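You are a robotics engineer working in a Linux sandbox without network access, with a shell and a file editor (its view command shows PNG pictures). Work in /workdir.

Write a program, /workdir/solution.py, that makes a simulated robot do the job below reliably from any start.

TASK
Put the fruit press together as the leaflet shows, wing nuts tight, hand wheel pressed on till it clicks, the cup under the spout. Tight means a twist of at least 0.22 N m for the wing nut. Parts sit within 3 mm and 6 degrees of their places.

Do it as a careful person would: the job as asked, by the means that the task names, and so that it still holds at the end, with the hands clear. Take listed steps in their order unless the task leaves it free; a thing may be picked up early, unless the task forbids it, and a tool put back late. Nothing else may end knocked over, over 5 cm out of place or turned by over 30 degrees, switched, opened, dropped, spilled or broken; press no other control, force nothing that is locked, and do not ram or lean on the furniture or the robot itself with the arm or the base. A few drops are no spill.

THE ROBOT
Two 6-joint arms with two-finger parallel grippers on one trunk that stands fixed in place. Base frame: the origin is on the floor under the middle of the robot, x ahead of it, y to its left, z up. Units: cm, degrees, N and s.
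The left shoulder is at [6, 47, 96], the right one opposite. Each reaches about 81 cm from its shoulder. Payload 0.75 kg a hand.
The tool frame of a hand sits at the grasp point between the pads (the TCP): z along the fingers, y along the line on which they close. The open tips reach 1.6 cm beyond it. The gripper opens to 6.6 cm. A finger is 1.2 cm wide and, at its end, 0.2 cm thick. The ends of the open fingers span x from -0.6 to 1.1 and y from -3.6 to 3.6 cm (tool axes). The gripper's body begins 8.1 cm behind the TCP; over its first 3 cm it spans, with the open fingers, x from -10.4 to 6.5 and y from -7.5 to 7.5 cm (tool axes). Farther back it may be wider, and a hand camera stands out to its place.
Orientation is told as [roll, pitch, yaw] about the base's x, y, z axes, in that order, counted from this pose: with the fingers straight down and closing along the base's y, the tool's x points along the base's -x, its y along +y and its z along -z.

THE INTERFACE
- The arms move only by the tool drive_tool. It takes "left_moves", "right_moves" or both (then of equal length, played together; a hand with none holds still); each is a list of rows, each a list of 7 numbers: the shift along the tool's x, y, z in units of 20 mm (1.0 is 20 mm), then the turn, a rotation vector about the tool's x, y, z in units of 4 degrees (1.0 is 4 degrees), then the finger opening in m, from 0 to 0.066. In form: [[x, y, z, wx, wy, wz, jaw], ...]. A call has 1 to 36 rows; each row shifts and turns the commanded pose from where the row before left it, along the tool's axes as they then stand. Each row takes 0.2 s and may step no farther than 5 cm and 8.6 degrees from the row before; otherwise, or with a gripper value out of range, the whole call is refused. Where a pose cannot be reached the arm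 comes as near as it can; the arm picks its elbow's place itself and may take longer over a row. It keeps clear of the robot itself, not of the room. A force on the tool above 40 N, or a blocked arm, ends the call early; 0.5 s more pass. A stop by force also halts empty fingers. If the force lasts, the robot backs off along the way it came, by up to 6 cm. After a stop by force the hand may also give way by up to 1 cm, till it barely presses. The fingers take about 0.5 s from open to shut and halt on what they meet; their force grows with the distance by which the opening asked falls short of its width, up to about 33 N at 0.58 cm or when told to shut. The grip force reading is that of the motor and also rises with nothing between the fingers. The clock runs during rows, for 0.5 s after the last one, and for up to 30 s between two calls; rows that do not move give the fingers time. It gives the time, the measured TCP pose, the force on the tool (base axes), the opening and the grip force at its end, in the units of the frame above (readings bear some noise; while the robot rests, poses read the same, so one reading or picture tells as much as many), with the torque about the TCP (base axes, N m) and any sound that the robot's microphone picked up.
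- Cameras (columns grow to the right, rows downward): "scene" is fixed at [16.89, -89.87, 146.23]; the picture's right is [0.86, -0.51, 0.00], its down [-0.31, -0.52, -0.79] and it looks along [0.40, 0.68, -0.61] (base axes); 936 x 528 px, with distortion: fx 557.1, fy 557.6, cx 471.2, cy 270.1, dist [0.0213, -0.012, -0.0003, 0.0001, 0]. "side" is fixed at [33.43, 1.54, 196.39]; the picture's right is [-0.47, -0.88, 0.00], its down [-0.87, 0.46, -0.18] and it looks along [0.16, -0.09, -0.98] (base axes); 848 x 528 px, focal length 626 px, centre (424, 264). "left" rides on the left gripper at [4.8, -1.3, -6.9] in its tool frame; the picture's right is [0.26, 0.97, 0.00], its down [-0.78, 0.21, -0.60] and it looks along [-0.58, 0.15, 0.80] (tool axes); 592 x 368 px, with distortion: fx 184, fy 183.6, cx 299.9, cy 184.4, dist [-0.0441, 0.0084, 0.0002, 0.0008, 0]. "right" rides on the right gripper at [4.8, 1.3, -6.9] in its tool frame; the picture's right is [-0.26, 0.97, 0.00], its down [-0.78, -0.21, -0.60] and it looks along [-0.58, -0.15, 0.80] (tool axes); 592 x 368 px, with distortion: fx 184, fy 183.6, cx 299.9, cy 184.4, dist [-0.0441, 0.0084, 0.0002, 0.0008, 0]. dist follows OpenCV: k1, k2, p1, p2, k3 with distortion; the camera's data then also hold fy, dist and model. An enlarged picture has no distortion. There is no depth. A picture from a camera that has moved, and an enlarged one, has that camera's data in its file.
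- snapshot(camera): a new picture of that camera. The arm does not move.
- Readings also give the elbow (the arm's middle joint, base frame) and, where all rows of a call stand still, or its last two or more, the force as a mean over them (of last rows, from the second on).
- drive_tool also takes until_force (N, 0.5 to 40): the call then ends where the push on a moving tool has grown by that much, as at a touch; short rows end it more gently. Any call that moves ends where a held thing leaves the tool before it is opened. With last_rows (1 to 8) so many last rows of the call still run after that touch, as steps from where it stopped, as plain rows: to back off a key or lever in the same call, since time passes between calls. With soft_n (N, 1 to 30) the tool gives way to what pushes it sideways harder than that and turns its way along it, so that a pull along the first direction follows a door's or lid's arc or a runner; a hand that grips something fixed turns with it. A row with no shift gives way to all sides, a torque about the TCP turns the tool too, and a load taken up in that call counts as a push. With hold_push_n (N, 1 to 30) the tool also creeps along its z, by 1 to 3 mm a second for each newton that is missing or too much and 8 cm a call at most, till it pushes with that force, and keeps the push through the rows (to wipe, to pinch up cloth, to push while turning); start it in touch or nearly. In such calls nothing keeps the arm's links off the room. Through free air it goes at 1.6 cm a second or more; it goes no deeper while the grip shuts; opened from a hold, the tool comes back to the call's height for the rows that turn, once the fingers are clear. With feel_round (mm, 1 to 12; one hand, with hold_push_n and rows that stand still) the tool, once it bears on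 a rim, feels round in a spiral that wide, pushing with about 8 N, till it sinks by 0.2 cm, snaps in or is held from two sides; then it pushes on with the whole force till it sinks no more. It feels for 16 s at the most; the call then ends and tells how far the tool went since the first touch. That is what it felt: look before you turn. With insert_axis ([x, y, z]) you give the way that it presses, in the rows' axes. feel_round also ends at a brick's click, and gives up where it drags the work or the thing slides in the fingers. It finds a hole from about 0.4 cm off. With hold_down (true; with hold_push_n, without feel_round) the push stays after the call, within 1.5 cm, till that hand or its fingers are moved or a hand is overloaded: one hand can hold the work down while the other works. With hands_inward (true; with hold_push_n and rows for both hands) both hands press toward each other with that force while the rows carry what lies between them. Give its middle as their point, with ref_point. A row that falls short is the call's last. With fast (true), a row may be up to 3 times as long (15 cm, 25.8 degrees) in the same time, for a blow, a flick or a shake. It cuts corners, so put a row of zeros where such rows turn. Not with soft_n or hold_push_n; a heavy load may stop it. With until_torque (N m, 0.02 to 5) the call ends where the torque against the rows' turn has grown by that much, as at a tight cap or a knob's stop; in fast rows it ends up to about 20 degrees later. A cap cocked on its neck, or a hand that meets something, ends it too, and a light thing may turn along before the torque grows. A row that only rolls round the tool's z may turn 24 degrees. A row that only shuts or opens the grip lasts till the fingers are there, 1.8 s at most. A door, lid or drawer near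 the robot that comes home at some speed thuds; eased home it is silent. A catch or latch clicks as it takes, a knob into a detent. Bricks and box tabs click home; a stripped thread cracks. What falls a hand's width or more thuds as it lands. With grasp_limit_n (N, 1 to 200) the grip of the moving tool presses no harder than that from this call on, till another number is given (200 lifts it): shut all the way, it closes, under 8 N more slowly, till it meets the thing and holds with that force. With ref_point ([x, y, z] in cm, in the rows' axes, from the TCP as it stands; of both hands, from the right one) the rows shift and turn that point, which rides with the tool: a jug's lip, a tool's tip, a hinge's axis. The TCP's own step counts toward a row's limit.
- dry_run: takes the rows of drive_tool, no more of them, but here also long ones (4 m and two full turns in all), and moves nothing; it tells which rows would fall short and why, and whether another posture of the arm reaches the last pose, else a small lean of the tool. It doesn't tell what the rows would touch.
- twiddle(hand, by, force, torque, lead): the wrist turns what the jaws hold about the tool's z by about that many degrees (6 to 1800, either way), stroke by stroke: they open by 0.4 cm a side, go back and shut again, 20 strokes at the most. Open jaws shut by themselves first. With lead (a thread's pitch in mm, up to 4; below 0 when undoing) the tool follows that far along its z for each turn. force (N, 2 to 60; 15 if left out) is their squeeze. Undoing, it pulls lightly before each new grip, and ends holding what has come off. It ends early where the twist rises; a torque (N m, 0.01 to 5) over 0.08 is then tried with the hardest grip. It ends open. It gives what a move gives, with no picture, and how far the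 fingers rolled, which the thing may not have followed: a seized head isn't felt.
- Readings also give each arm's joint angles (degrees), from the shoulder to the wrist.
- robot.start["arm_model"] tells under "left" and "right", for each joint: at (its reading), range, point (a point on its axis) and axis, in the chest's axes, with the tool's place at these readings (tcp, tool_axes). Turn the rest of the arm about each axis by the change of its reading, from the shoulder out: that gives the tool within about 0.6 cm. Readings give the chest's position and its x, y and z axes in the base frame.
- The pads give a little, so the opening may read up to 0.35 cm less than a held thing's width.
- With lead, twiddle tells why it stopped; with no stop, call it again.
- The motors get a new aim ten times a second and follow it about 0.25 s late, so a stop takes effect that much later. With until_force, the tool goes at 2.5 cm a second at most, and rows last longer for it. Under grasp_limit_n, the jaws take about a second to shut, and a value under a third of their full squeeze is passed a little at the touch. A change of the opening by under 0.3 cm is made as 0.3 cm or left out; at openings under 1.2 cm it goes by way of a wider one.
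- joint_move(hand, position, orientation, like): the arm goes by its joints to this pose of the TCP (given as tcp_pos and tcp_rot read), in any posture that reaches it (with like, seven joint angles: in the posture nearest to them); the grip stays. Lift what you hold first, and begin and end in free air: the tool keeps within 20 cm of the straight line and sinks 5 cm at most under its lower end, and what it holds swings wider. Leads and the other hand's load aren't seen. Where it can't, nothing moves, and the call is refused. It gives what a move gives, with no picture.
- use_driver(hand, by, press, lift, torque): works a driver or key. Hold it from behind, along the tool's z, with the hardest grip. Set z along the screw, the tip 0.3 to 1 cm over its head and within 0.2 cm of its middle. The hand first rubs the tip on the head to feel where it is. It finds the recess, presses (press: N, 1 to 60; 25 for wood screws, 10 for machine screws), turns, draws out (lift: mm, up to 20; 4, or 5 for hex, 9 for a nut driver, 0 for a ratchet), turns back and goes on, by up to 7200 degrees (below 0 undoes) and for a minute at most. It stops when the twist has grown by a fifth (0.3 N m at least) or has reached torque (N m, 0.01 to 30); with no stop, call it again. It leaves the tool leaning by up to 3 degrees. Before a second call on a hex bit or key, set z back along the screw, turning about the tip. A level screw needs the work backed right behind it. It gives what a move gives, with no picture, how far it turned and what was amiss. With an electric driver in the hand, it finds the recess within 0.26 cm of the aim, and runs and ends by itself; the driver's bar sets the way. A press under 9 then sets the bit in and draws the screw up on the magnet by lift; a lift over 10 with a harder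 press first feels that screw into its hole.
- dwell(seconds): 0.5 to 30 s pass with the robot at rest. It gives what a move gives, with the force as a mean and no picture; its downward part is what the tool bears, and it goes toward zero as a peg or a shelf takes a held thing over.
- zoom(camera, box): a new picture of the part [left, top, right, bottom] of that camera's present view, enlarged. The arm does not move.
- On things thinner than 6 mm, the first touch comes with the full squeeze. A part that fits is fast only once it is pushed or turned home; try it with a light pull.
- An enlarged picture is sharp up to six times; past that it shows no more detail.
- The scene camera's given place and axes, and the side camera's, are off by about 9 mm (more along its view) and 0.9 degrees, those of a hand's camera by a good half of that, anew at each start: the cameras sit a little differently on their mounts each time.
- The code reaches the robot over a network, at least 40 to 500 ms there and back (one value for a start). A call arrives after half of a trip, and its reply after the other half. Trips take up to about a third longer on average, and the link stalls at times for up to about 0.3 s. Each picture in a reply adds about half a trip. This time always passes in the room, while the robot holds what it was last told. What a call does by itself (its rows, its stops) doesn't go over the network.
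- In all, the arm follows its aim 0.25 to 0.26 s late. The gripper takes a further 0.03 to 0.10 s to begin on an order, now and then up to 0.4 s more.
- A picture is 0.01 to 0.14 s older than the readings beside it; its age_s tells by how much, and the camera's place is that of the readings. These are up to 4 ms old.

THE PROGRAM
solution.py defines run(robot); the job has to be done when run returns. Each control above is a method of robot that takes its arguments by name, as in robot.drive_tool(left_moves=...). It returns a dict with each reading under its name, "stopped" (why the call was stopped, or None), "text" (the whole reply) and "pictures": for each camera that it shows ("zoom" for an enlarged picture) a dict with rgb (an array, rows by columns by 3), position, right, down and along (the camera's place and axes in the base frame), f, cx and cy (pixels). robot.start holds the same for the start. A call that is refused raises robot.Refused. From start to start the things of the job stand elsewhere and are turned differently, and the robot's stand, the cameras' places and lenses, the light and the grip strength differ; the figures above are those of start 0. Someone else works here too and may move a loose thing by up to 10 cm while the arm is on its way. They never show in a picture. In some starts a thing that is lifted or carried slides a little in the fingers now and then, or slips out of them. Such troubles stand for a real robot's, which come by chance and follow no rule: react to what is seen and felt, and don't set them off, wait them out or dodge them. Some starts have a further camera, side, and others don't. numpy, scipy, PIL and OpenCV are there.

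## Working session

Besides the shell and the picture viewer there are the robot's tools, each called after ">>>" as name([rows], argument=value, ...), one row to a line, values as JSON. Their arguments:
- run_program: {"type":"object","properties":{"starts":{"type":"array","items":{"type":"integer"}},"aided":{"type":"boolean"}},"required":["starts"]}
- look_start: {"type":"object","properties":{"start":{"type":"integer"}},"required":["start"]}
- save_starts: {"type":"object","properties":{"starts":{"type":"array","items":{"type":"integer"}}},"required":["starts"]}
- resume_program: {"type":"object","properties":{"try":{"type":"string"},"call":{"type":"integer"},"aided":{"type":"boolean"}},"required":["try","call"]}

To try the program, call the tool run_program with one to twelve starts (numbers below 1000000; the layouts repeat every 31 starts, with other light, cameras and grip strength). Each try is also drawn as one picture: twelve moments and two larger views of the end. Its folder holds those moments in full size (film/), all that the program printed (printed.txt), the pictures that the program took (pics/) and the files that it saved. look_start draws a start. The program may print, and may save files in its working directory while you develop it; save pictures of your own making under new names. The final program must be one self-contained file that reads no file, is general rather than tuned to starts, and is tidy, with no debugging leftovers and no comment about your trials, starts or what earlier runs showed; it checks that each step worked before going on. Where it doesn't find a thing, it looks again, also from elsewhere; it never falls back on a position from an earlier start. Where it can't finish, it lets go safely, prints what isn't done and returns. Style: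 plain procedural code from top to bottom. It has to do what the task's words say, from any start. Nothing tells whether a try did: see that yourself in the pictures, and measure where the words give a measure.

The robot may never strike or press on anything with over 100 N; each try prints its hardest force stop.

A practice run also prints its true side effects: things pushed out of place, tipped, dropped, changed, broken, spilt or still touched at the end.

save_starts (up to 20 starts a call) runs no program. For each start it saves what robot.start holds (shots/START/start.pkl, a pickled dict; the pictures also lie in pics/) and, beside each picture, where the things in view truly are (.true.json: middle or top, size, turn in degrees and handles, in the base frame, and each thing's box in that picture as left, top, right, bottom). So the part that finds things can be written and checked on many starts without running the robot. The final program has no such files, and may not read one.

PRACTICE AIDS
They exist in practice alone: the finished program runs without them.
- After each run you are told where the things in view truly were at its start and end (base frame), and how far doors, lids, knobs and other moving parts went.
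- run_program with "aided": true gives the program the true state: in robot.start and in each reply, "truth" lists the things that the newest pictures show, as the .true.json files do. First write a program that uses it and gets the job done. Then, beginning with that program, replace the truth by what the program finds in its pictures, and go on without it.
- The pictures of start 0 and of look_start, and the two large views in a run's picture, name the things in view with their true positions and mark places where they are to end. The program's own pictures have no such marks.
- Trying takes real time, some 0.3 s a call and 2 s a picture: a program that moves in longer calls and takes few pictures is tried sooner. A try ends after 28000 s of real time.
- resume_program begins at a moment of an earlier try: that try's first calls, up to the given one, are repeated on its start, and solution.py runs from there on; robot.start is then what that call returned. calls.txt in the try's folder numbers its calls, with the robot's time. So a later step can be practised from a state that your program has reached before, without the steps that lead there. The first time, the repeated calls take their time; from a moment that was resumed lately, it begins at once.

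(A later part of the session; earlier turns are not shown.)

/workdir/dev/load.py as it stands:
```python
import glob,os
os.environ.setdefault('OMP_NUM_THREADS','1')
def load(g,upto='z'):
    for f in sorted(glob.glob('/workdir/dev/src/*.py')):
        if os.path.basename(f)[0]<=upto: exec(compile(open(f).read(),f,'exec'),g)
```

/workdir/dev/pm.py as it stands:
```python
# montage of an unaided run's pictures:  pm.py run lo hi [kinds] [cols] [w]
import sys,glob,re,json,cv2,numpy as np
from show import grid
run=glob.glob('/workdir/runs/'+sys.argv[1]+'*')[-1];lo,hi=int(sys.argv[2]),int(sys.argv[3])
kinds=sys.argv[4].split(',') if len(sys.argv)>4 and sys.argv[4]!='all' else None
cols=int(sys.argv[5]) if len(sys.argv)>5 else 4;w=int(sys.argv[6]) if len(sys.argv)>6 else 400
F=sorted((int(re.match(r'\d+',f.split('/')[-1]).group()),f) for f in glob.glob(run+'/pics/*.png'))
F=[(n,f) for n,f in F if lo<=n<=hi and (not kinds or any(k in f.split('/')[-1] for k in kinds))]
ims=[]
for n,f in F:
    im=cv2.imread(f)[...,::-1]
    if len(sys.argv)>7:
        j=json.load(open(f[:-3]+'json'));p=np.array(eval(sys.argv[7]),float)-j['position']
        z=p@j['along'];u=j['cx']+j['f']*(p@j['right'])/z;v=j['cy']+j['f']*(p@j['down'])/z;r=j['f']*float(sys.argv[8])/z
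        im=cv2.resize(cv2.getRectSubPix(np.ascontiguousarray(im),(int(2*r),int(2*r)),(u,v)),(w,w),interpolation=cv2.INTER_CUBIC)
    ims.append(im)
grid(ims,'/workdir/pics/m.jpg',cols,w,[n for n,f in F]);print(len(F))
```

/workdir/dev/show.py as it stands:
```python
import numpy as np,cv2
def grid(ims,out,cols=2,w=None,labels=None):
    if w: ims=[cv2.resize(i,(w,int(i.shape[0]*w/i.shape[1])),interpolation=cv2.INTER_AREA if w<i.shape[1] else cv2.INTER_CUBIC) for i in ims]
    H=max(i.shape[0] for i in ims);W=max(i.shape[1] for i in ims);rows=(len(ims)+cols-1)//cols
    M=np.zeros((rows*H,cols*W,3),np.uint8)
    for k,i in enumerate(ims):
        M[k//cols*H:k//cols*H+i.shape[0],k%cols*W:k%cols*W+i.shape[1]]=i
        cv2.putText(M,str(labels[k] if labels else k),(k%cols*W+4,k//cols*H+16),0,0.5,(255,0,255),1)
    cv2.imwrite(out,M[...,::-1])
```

View /workdir/runs/072_start1042/film.png

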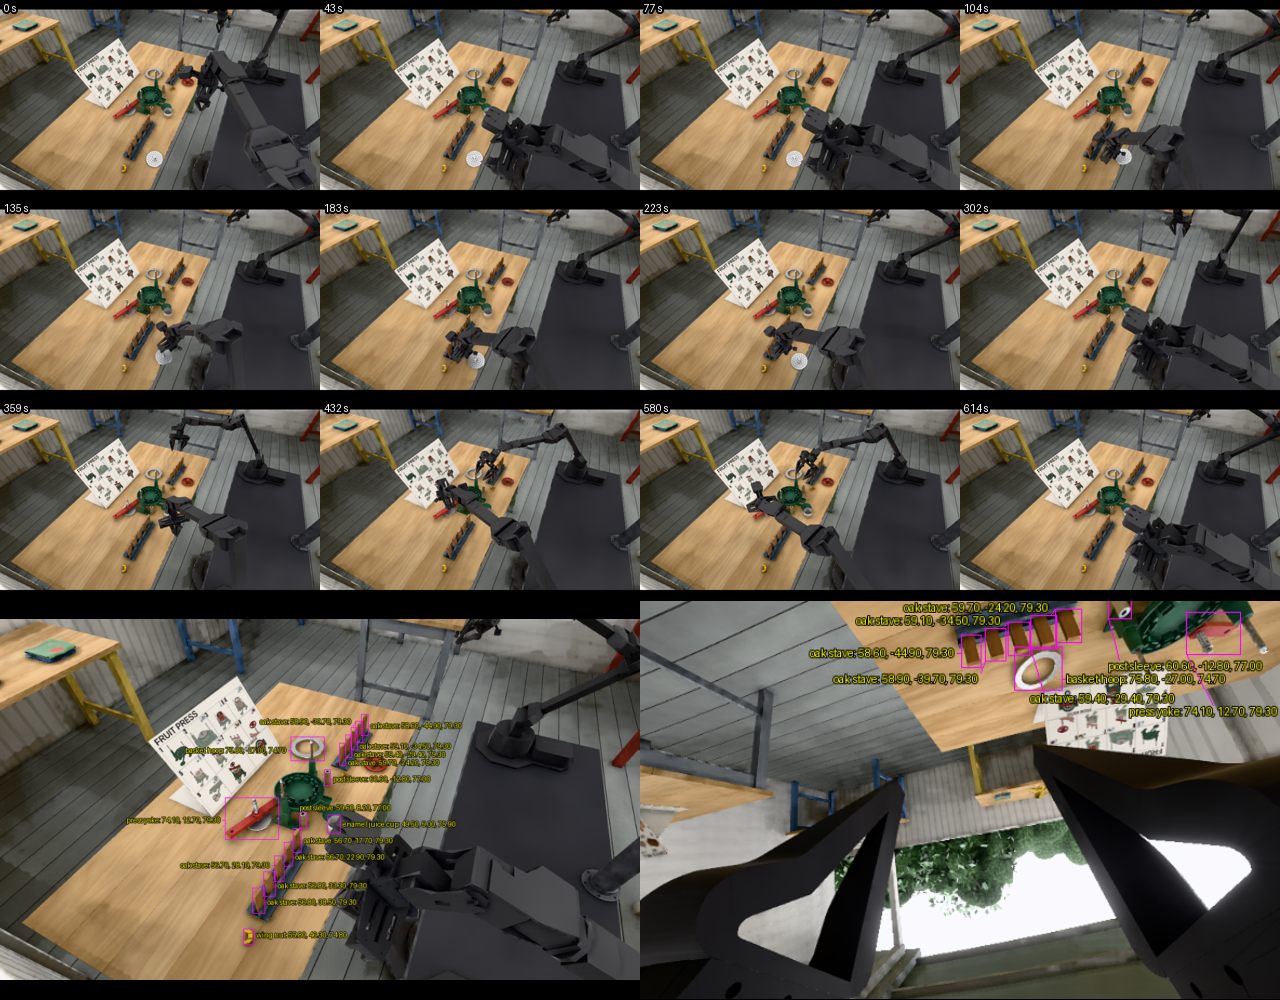

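View /workdir/pics/m.jpg

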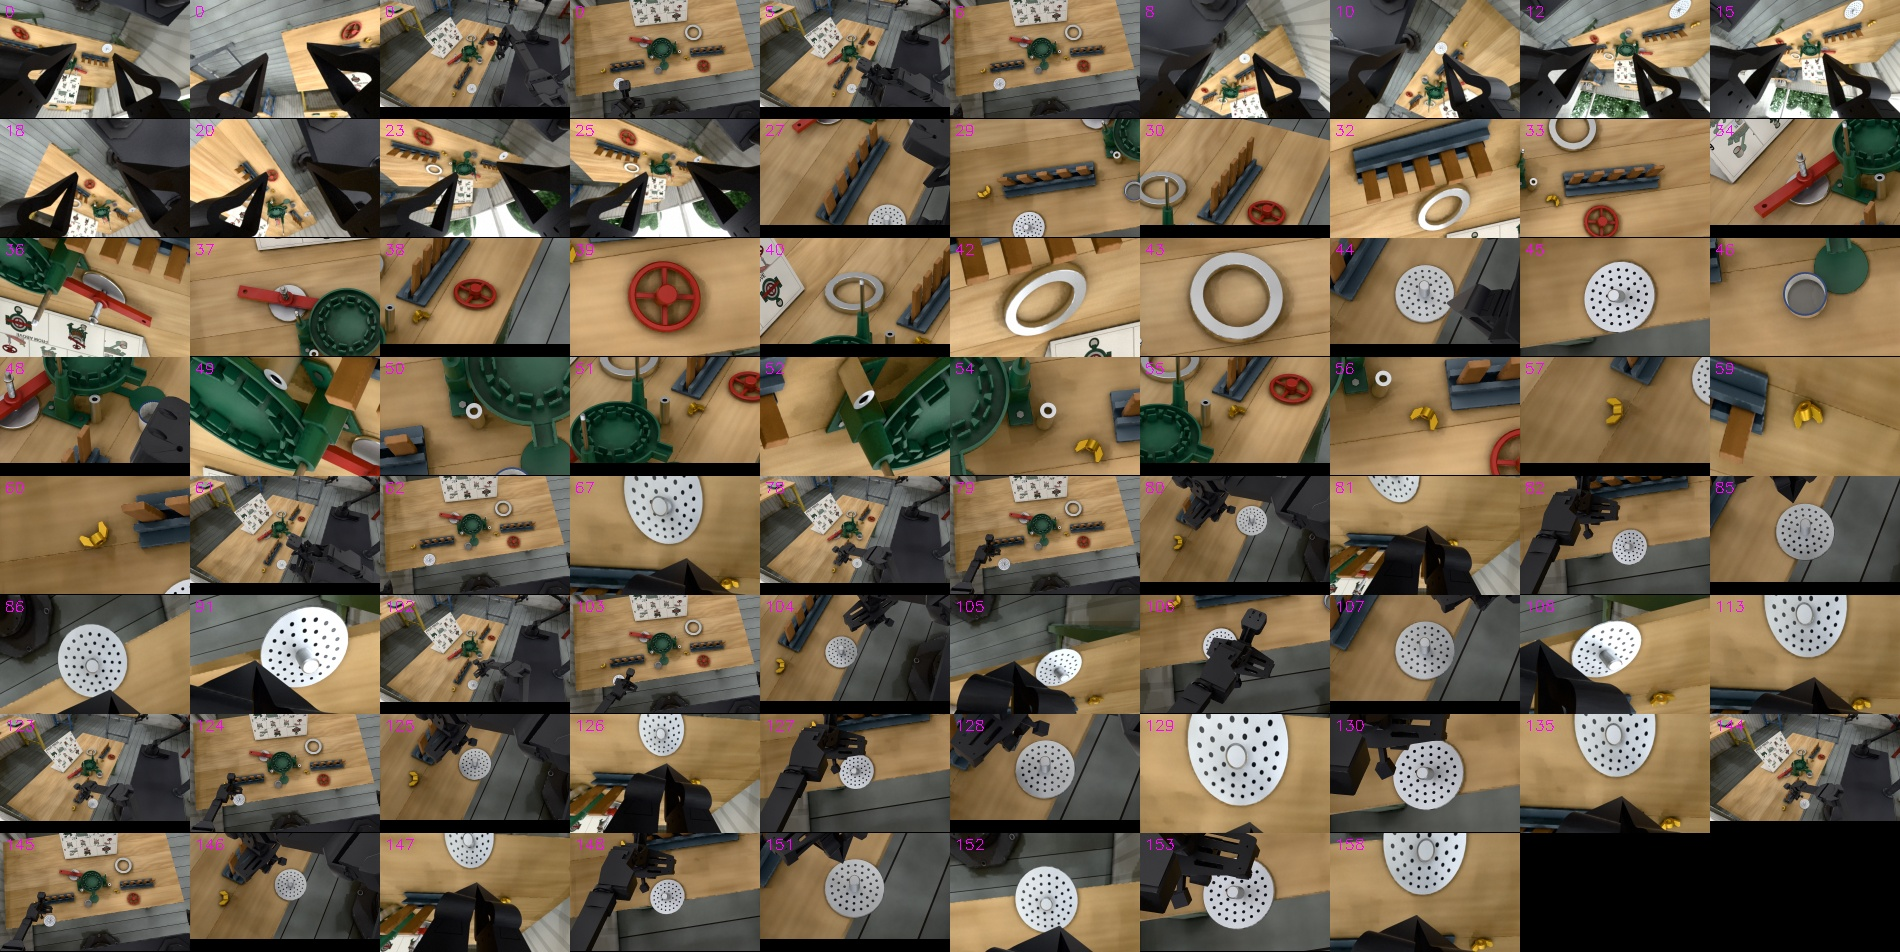

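```bash
cd /workdir/dev; awk '$4!="drive_tool" && $4!="zoom" && $1>30 {printf "%s@%d:%s ",$1,$2,substr($4,1,4)}' ../runs/072_start1037/calls.txt; echo; python pm.py 072_start1037 60 800 side 8 236 "(52,-9,80)" 16; cat harness.py | head -120; cat full.py
```

```text
46@77:snap 47@77:snap 75@151:snap 76@152:snap 118@227:snap 119@227:snap 157@287:snap 158@287:snap 222@393:snap 223@393:snap 267@468:snap 268@468:snap 306@525:snap 307@526:snap 349@592:snap 350@592:snap 391@650:snap 392@650:snap 433@713:snap 434@713:snap 493@800:snap 494@800:snap 546@883:snap 547@883:snap 588@943:snap 589@943:snap 605@1005:snap 606@1005:snap 609@1039:join 637@1080:snap 638@1080:snap 676@1135:snap 677@1135:snap 716@1199:snap 717@1199:snap 752@1254:snap 753@1255:snap 787@1305:snap 788@1305:snap 827@1360:snap 828@1360:snap 1046@1743:snap 1047@1743:snap 1049@1746:join 1303@2220:snap 1304@2220:snap 1307@2224:join 1352@2290:snap 1353@2290:snap 1368@2317:snap 1369@2317:snap 1375@2324:join 
17
# development harness: logging, overlays, checkpoints
from load import load
load(globals())
import pickle,time,os,sys,glob,traceback,builtins
np.set_printoptions(precision=2,suppress=True,linewidth=200)
G=globals();DEV=Record(n=0,pic=0,t0=time.time(),log=None,views=[],save=True,truth={},reply=None)
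def log(*a):
    if DEV.log is None: DEV.log=open('log.txt','a')
    builtins.print(f'[{DEV.n}]',*[np.round(x,2) if isinstance(x,(float,np.floating,np.ndarray)) else x for x in a],file=DEV.log,flush=True)
NAMED={k:v for k,v in G.items() if isinstance(v,Record) and hasattr(v,'planes')}
NAMED['NO_WAY']=NO_WAY
class P_(pickle.Pickler):
    def persistent_id(s,o):
        if isinstance(o,Record):
            for k,v in NAMED.items():
                if o is v: return k
        if isinstance(o,Proxy): return 'robot'
        if isinstance(o,Record) and hasattr(o,'take'): return 'move'
class U_(pickle.Unpickler):
    def persistent_load(s,k): return NAMED.get(k)
    def find_class(s,m,n): return Record if n in('Record','SimpleNamespace') else super().find_class(m,n)
def checkpoint(label,extra=None):
    with open(f'ck_{DEV.n}.pkl','wb') as f: P_(f).dump((vars(world),DEV.n,extra))
    log('== CHECKPOINT',label,f'real {time.time()-DEV.t0:.0f} cpu {time.process_time():.0f} mem {__import__("resource").getrusage(0).ru_maxrss//1000}')
def restore(path,robot=None):
    w,DEV.n,extra=U_(open(path,'rb')).load();vars(world).update(w);world.robot=robot;[vars(a).setdefault('bias',np.zeros(6)) for a in world.arms];return extra
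class Proxy:
    def __init__(s,r): s._r=r;s.start=r.start;s.Refused=r.Refused
    def __getattr__(s,k):
        def f(**a):
            try: r=getattr(s._r,k)(**a)
            except s._r.Refused as e: log('REFUSED',k,str(e)[:200]);raise
            DEV.n+=1;DEV.reply=r
            if 'truth' in r and k in('zoom','snapshot'): DEV.truth=r['truth']
            if k not in('zoom','snapshot'):
                h=a.get('hand') or ('left' if 'left_moves' in a else 'right')
                builtins.print(DEV.n,round(r['t'],1),'<'.join(f.name for f in traceback.extract_stack()[-3:-10:-1] if f.name not in('w','<lambda>','drive','follow','<listcomp>'))[:50],h[0],r[h+'_tcp_pos'],r[h+'_tcp_rot'],'F',r[h+'_ft_force'],r[h+'_ft_torque'],r[h+'_finger_gap'],r['stopped'] or '',file=open('readings.txt','a'))
            head='\n'.join(l for l in r['text'].split('\n') if not l.startswith(('t:','left_','right_','chest','left joints allow','right joints allow','stops so far')))
            if k not in('zoom','snapshot') and (r['stopped'] or head.strip()): log('TEXT',k,r['stopped'],head[:400].replace('\n',' | '))
            return r
        return f
DEV.verbose=False
_mv=make_view
def make_view(camera,picture):
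    flush();v=_mv(camera,picture);v.rgb=picture['rgb'];v.n=DEV.n;v.things=[];DEV.views.append(v);return v
def draw(v,things,scale=1):
    im=v.rgb.copy() if scale==1 else cv2.resize(v.rgb,None,fx=scale,fy=scale,interpolation=cv2.INTER_CUBIC)
    for t in things:
        P,D=visible_marks(t,v.camera,v.lens,v.stance,600)
        uv=project(v.lens,apply(inverse(place(v.camera,v.stance)),P))
        for u in (uv+0.5)*scale-0.5: cv2.circle(im,(int(u[0]*16),int(u[1]*16)),10,(255,0,255),-1,cv2.LINE_AA,4)
    return im
def flush():
    DEV.views.clear()
_measure=measure
def measure(thing,view):
    f=_measure(thing,view)
    if f and DEV.fits: log('  fit',view.camera.name,f'f{view.lens.f[0]:.0f}',thing.kind.name if thing.kind else 'fingers',f.count,f'q{f.quality:.2f} s{f.surprise:.1f}',f.nudge)
    return f
DEV.fits=False
_fit=fit
def fit(thing,view,*a):
    r=_fit(thing,view,*a)
    if DEV.save and hasattr(view,'rgb') and DEV.fits:
        view.things.append(thing);os.makedirs('ov',exist_ok=True)
        cv2.imwrite(f'ov/{view.n}.jpg',draw(view,view.things)[...,::-1],[1,88])
    return r
def gname(g): return f"{round(np.degrees(np.arccos(np.clip(-g.T[2,2],-1,1))))}{'w' if g.width>2.7 else ''}{'^' if g.T[2,0]>0.01 else ''}"
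def inventory():
    for t in world.things: log(' ',t.kind.name,place(t)[:3,3],round(heading(place(t)[:,0])),'seated'*t.seated)
def guarded(f,robot):
    try: f(Proxy(robot))
    except Exception: log(traceback.format_exc());print(traceback.format_exc()[-600:])
    log(f'END real {time.time()-DEV.t0:.0f} cpu {time.process_time():.0f}')
_fb=find_base
def find_base(views):
    with open('views.pkl','wb') as f: P_(f).dump((vars(world),DEV.n,views))
    return _fb(views)
_search=search
def search(kind,views,area=WORK_AREA,ways=(0,),propped=False):
    t0=time.process_time();R=_search(kind,views,area,ways,propped)
    if kind is not BASE: log(' search',kind.name,len(views),'|'.join(f'{T[0,3]:.1f},{T[1,3]:.1f},{T[2,3]:.1f} {heading(T[:,0]):.0f} s{q:.2f}' for T,q in R[:2]),f'{time.process_time()-t0:.1f}s')
    return R
_fit2=fit
def fit(thing,view,*a):
    r=_fit2(thing,view,*a)
    if r is False and DEV.bad and hasattr(view,'rgb') and thing.kind:
        os.makedirs('bad',exist_ok=True);f=DEV.last;n=f'bad/{view.n}_{view.camera.name}_{thing.kind.name}'
        log('  misfit',view.camera.name,thing.kind.name,f.count,f'q{f.quality:.2f} s{f.surprise:.1f}',f.nudge)
        x,P=world.x,world.P;believe(f);cv2.imwrite(n+'.jpg',draw(view,[thing])[...,::-1],[1,85]);world.x,world.P=x,P
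    return r
DEV.bad=True
_measure2=measure
def measure(thing,view):
    DEV.last=_measure2(thing,view);return DEV.last
# dev runner: the whole job with logs and checkpoints
import harness
from harness import *
from show import grid
def wrap_(name,before=None,after=None):
    f=G[name]
    def w(*a,**k):
        if before: before(*a,**k)
        r=f(*a,**k)
        if after: after(r,*a,**k)
        return r
    G[name]=w
def shots(p,r=3,cams=None,th=()):
    ims=[]
    for c in cams or world.cameras:
        if sees(c,ball(p,1.5))>0.1:
            v=take_view(c,ball(p,r));ims.append(draw(v,th) if th else v.rgb)
    if ims: grid(ims,f'shot_{DEV.n}.jpg',cols=2,w=700)
def truth_of(thing):
    c=apply(place(thing),thing.kind.middle)
    L=[t for t in DEV.truth or [] if thing.kind.name in t['name'] and 'centre' in t]
    if not L: return ''
    t=min(L,key=lambda t:norm(np.array(t['centre'])-c));return f"truth{np.array(t['centre'])} est{c}"
def say(*a): log('SAY',*a);print(*a)
G['print']=say
wrap_('choose_move',after=lambda r,*a:(lambda m,last:log(f'MOVE {m.thing.kind.name} {m.arm.name} {gname(m.grip)} cost {m.cost:.1f}',place(m.thing)[:2,3],'direct' if last else f'relay {m.put.spot.places[0][:2,3]}','askew',np.round([m.put.spot.costs[m.put.index],lean(m.put.spot.places[m.put.index])],1),'gc',round(m.grip.cost,1),'open',m.take.opening,m.put.opening))(*r))
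wrap_('hold',before=lambda arm,thing,grip:log('  held',arm.opening,gap(inverse(grip),inverse(tool_pose(arm))@place(thing))))
wrap_('peck',after=lambda r,m,*a:log('  peck',r,miss_of(m)))
wrap_('lower',after=lambda r,m:log('  lower',r,miss_of(m),DEV.reply[m.arm.name+'_ft_force']))
wrap_('inspect',after=lambda r,t,*p:log('  inspect',t.kind.name,(inverse(place(world.base))@place(t))[:3,3],f'lean {lean(place(t)):.1f}',err_of(t)))
def err_of(thing):
    B=place(world.base);N=at(*(np.round(B[:2,3]/5)*5),74);c=apply(N@inverse(B)@place(thing),thing.kind.middle)
    L=[t for t in DEV.truth or [] if thing.kind.name in t['name'] and 'centre' in t]
    if not L: return ''
    t=min(L,key=lambda t:norm(np.array(t['centre'])-c));return f"err{c-t['centre']} tilt {t.get('tilt')}/{abs(wrap(lean(place(thing)),180)):.0f}"
wrap_('look_at_seat',after=lambda r,m,c:log('  seat look',r,*[v.camera.name for v in DEV.rec],'doubt',widest_doubt(m),err_of(m.thing)))
import io
DEV.rec=[]
_tv=G['take_view']
def tv_(camera,points=None):
    v=_tv(camera,points);DEV.rec.append(v);return v
G['take_view']=tv_
def slim(v): return Record(camera=v.camera.name,lens=v.lens,stance=v.stance,png=cv2.imencode('.png',v.rgb,[16,1])[1])
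def recorded(name):
    f=G[name]
    def w(*a,**k):
        b=io.BytesIO();P_(b).dump(({k:v for k,v in vars(world).items()},[x for x in a if not(isinstance(x,list) and x and hasattr(x[0],'image'))]));n=DEV.n;DEV.rec=[]
        given=[v for x in a if isinstance(x,list) and x and hasattr(x[0],'image') for v in x]
        r=f(*a,**k)
        if DEV.rec and cfg.get('REC',True) and (name=='look' or DEV.step>1):
            os.makedirs('rec',exist_ok=True)
            st=[fr.name for fr in traceback.extract_stack() if fr.name not in('w','<lambda>')][-5:]
            with open(f'rec/{n}_{name}.pkl','wb') as o: P_(o).dump(dict(state=b.getvalue(),views=[slim(v) for v in DEV.rec],given=[slim(v) for v in given],truth=DEV.truth,stack=st,result=r,after=(world.x,np.diag(world.P).copy())))
        return r
    G[name]=w
recorded('look');recorded('find')
class Slim(P_):
    pass
wrap_('reconsider',after=lambda r,t,v:t.kind is NUT and log('  nut pose',place(t)[:3,3],f'lean {lean(place(t)):.0f} roll {np.degrees(np.arcsin(place(t)[2,0])):.0f} yaw {heading(place(t)[:3,0]):.0f}'))
wrap_('start_thread',after=lambda r,*a:log('  thread',r))
wrap_('press_home',after=lambda r,*a:log('  click',r))
wrap_('lose',before=lambda t:log('  LOSE',t.kind.name,place(t)[:3,3]))
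wrap_('locate',after=lambda r,t:log('  LOCATE',t.kind.name,r,place(t)[:3,3]))
wrap_('shove',before=lambda m:log('  SHOVE MOVE',m.arm.name,m.take.spot.path[-1]))
wrap_('rake',before=lambda *a:log('  RAKE MOVE'))
wrap_('peer_round',after=lambda r,t,*a:log('  PEER LOCATE',t.kind.name,r,place(t)[:3,3]))
wrap_('put_aside',before=lambda a:log('  PUT ASIDE'))
wrap_('swing',after=lambda r,arm,side,az,h,jaw,**k:DEV.swings.append(f'{az:.0f}:{r:.2f}' + (f'/{arm.opening:.2f}' if not jaw else 'o')))
DEV.swings=[]
def once(name):
    """finished top-level calls are remembered so that a resumed run skips them"""
    f=G[name]
    def w(*a,**k):
        if DEV.inside: return f(*a,**k)
        DEV.step+=1
        if DEV.step<=len(DEV.done): return DEV.done[DEV.step-1]
        if DEV.step>DEV.stop: raise Stop
        DEV.inside=True
        try: r=f(*a,**k)
        finally:
            DEV.inside=False
            if DEV.swings: log('  swings',' '.join(DEV.swings));DEV.swings.clear()
        DEV.done.append(r)
        if name=='survey': inventory();log('lost',[t.kind.name for t in world.lost])
        checkpoint(f'{DEV.step} {name}',DEV.done)
        return r
    G[name]=w
class Stop(Exception): pass
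DEV.step=0;DEV.done=[];DEV.inside=False;DEV.stop=999
for n in ('survey','pocket_order','install','tighten'): once(n)
cfg={};exec(open('/workdir/dev/cfg.py').read(),globals(),cfg)
PROXY=[]
def main(robot):
    PROXY.append(robot)
    if robot.start['t']>1:
        DEV.reply=robot.start
        G['set_up']=lambda r:None
        DEV.done=restore(cfg['CK'],robot)
    DEV.stop=cfg.get('STOP',999);DEV.fits=cfg.get('FITS',False)
    G['STEPS']=[(n,G[f.__name__] if f.__name__!='w' else f,*d) for n,f,*d in G['STEPS'] if not any(x in n for x in cfg.get('SKIP',()))]
    with suppress(Stop):
        if 'hook' in cfg: cfg['hook']()
        harness.run(robot)
def run(robot): guarded(main,robot)
wrap_('gone_in',after=lambda r,m:m.thing.kind is STAVE and log('  GONE' if r else '  NOT GONE MOVE',miss_of(m),f'entry {entry_of(m):.2f} lean {lean(place(m.thing)):.1f}',err_of(m.thing)))
_cm=G['choose_move']
def cm_(kind,*a):
    try: return _cm(kind,*a)
    except Setback:
        with open(f'stuck_{DEV.n}.pkl','wb') as f: P_(f).dump((vars(world),DEV.n,kind.name))
        raise
G['choose_move']=cm_
```

View /workdir/pics/m.jpg

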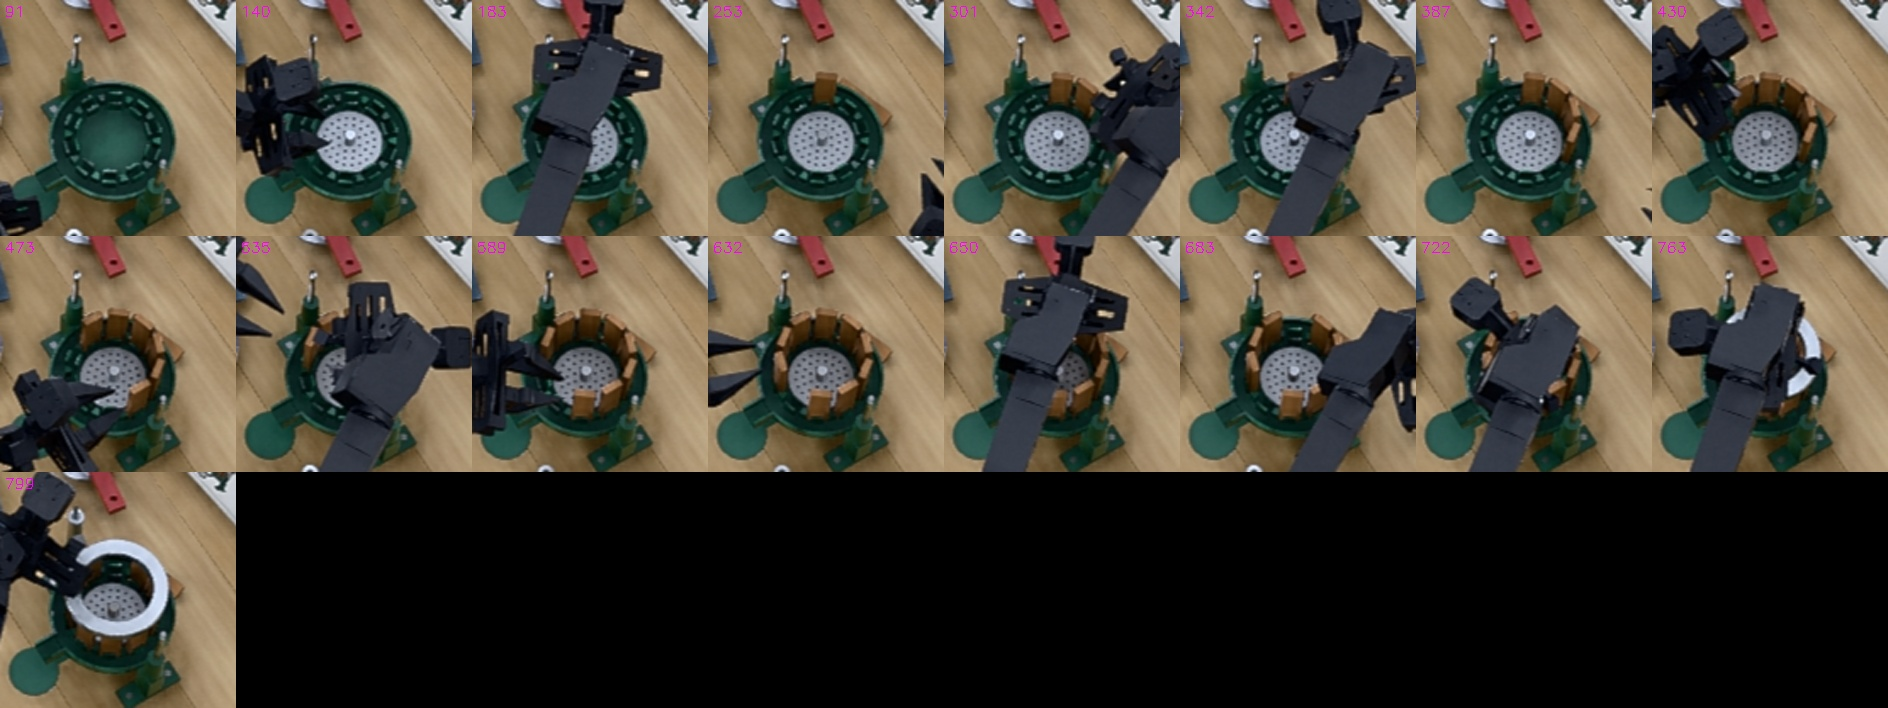

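```bash
cd /workdir/dev; python pm.py 072_start1037 183 302 all 9 210; cp ../pics/m.jpg ../pics/m1.jpg; python pm.py 072_start1037 588 724 all 9 210; sed -n '/def pocket_seat/,$p' src/h_plan.py; sed -n '/^def confirm/,$p' src/j_look.py
```

```text
40
43
def pocket_seat(k, company=()):
    """Where the hand lacks reach or room, the stave goes in only part of the way or leaning inward."""
    askew = [(up, -inward, y, yaw, cost + abs(y) + 1.7 * abs(yaw)) for y in (0, -3, 3) for yaw in (0, -3, 3)
             for up, inward, cost in ((0, 0, 0), (0, 4, 1), (0, -4, 2), (0.8, 0, 1.4), (0.8, 4, 2.4), (0.8, 8, 4.5), (1.05, 12, 7), (1.15, 15, 10),
                                      (1.25, 18, 14), (1.33, 21, 19))]
    return seat(pocket(k), HALVES, POCKET_TOP - TRAY_FLOOR, askew=askew, deep_enough=0.8,
                company=[(STAVE, place(world.base) @ pocket(j)) for j in company if j != k])


def pocket(k):
    return at(yaw=18 + 36 * k) @ at(POCKET_RADIUS, 0, TRAY_FLOOR, 90)


def pocket_order():
    """Far pockets come first, in the order in which their staves hinder each other least."""
    stave = Record(kind=STAVE)

    @lru_cache(maxsize=None)
    def effort(k, neighbours):
        return min(best_move(stave, [pocket_seat(k, neighbours)], 32).cost, 60) ** 2

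    def total(order):
        return sum(effort(k, frozenset(order[:i]) & {(k + 1) % 10, (k - 1) % 10}) for i, k in enumerate(order))

    return min(permutations((0, 9, 1, 8)), key=total) + (2, 7, 3, 6, 4, 5)
def confirm(thing, rough, ways):
    """Take a close look at what may be the thing. If it is, it joins the world's things."""
    kind, others = thing.kind, scenery(shapes_of(world.things))
    frame = ball(apply(rough, kind.middle), kind.radius + 2.5)
    shares = [sees(camera, apply(rough, kind.spots)) for camera in world.cameras]
    close = [take_view(camera, frame) for camera, share in zip(world.cameras, shares) if share > min(0.7, max(shares) - 0.1) > 0.25]
    if not close:
        return False
    T, score, sigma = best_guess(thing, close, rough, ways, others)
    before, wary = (world.x, world.P.copy()), len(ways) > 1 and not kind.righting
    reseat(thing, T, sigma)
    world.things.append(thing)
    verdicts = [fit(thing, view, (0.6 if view.camera.hand else 0.5) if wary else 0.42) for view in close]
    if score > 0.55 and verdicts.count(True) >= max(verdicts.count(False), 1) and clearance(shapes_of([thing]), others, 0, -0.33) > -0.33:
        return True
    world.things.pop()
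    world.x, world.P = before
    return False


def find(thing, views, area=WORK_AREA, ways=(0,)):
    """Search the views for the thing, which lies in one of these ways. A hand's camera comes to look where the fixed ones leave doubt."""
    for T, score in search(thing.kind, views, area, ways):
        if score < 0.35:
            break
        spots = apply(T, thing.kind.spots)
        if not any(sees(arm.camera, spots) > 0.7 for arm in world.arms):
            if len(ways) == 1 and any(sees(camera, spots) > 0.7 for camera in fixed_cameras()) and confirm(thing, T, ways):
                return True
            any(watch(arm, spots) for arm in free_arms(T[:3, 3]))
        if confirm(thing, T, ways):
            return True
    return False


def overview(move, turn=0):
    """Pictures of the whole table from the fixed cameras and from several postures of each free arm, turned that far at the shoulder."""
    views = [take_view(camera) for camera in fixed_cameras()]
    for arm in free_arms(np.zeros(3)):
        for q in (OUTLOOKS + [turn, 0, 0, 0, 0, 0]) * arm.mirror:
            move(arm, q)
            views.append(take_view(arm.camera))
            fit(arm.fingers, views[-1])
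        move(arm, PARK)
    return views


def peer_round(thing, views, ways):
    """Look for the thing on those patches of the table that the views show least."""
    grid = np.array([(x, y, TABLE + 1) for x in np.arange(30, 82, 2.0) for y in np.arange(-58, 59, 2.0)])
    space = np.min([distance(m, apply(inverse(T), grid + Z * z)) for m, T in shapes_of(world.things) for z in (0, 4.4)], 0)
    grid = grid[(space > 0.8) & (np.min([norm(grid - arm.shoulder) for arm in world.arms], 0) < 80)]
    need = np.exp(-sum(in_sight(view.camera, grid, view.stance) * 1.0 for view in views))
    close = norm(grid[:, None] - grid) < 5.5
    for _ in range(8):
        k = np.argmax(close @ need)
        patch, need = grid[close[k]], need * ~close[k]
        for arm in free_arms(grid[k]):
            if watch(arm, patch):
                if find(thing, [take_view(arm.camera, apply(at(*grid[k]), ring(9, 0)))], grid[k, :2] + [[-8, -8], [8, 8]], ways):
                    return True
                break
    return False


def locate(thing):
    """Find a lost thing: near where it was, then from other sides, then anywhere."""
    centre, ways = thing.T[:3, 3], range(len(thing.kind.rests))
    ground = at(*centre[:2], TABLE + 1)
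    area, frame = centre[:2] + [[-14, -14], [14, 14]], apply(ground, ring(13 + thing.kind.radius / 2, 0))
    patch, views = apply(ground, ring(4, 0) + ring(10, 0)), []
    for arm in [None] + free_arms(centre) if centre.any() else []:
        if arm is None or watch(arm, patch):
            views += [take_view(camera, frame) for camera in world.cameras if sees(camera, patch) > 0.2]
            if find(thing, views, area, ways):
                return True
    for arm in free_arms(centre):
        park(arm)
    views = overview(travel, world.random.uniform(-15, 0))
    return find(thing, views, WORK_AREA, ways) or peer_round(thing, views, ways)


def add_thing(kind, T, sigma):
    world.things.append(new_thing(kind, T, sigma))
    return world.things[-1]


def find_base(views):
    """Tells whether at least two of the views agree on where the press stands."""
    guesses = sorted([search(BASE, [view])[0] + (view,) for view in views], key=lambda guess: -guess[1])
    before = world.x, world.P.copy()
    world.base = add_thing(BASE, guesses[0][0], [6, 6, 0.02, 0.1, 0.1, 8])
    if sum(bool(fit(world.base, view, 0.4)) for _, _, view in guesses) >= 2:
        return True
    world.things.pop()
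    world.x, world.P = before
    return False


def survey():
    """Look over the table from all sides and find the press and its parts."""
    for arm in world.arms:
        swing_to(arm, (arm.q + PARK) / 2)
        swing_to(arm, PARK)
    for turn in (0, -8, -16):
        views = overview(swing_to, turn)
        if find_base(views):
            break
    else:
        raise Setback('the press was not found')
    behind_press = place(world.base)[:2, 3] + [[12, -25], [32, 25]]
    add_thing(LEAFLET, search(LEAFLET, views, behind_press)[0][0], STANDING)
    for kind in [FULL_RACK] * 2 + LOOSE_PARTS:
        thing = new_thing(kind, np.eye(4), STANDING)
        if find(thing, views):
            for view in views if kind is not NUT else []:
                fit(thing, view, 0.5)
            if kind is FULL_RACK:
                thing.kind = RACK
                for slot in RACK_SLOTS:
                    add_thing(STAVE, place(thing) @ slot, [0.3, 0.3, 0.03, 1, 1, 2])
        else:
            world.lost.append(thing)
    for thing in list(world.lost):
        if peer_round(thing, views, (0,)):
            world.lost.remove(thing)
        else:
            reseat(thing, np.eye(4), STANDING)
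```

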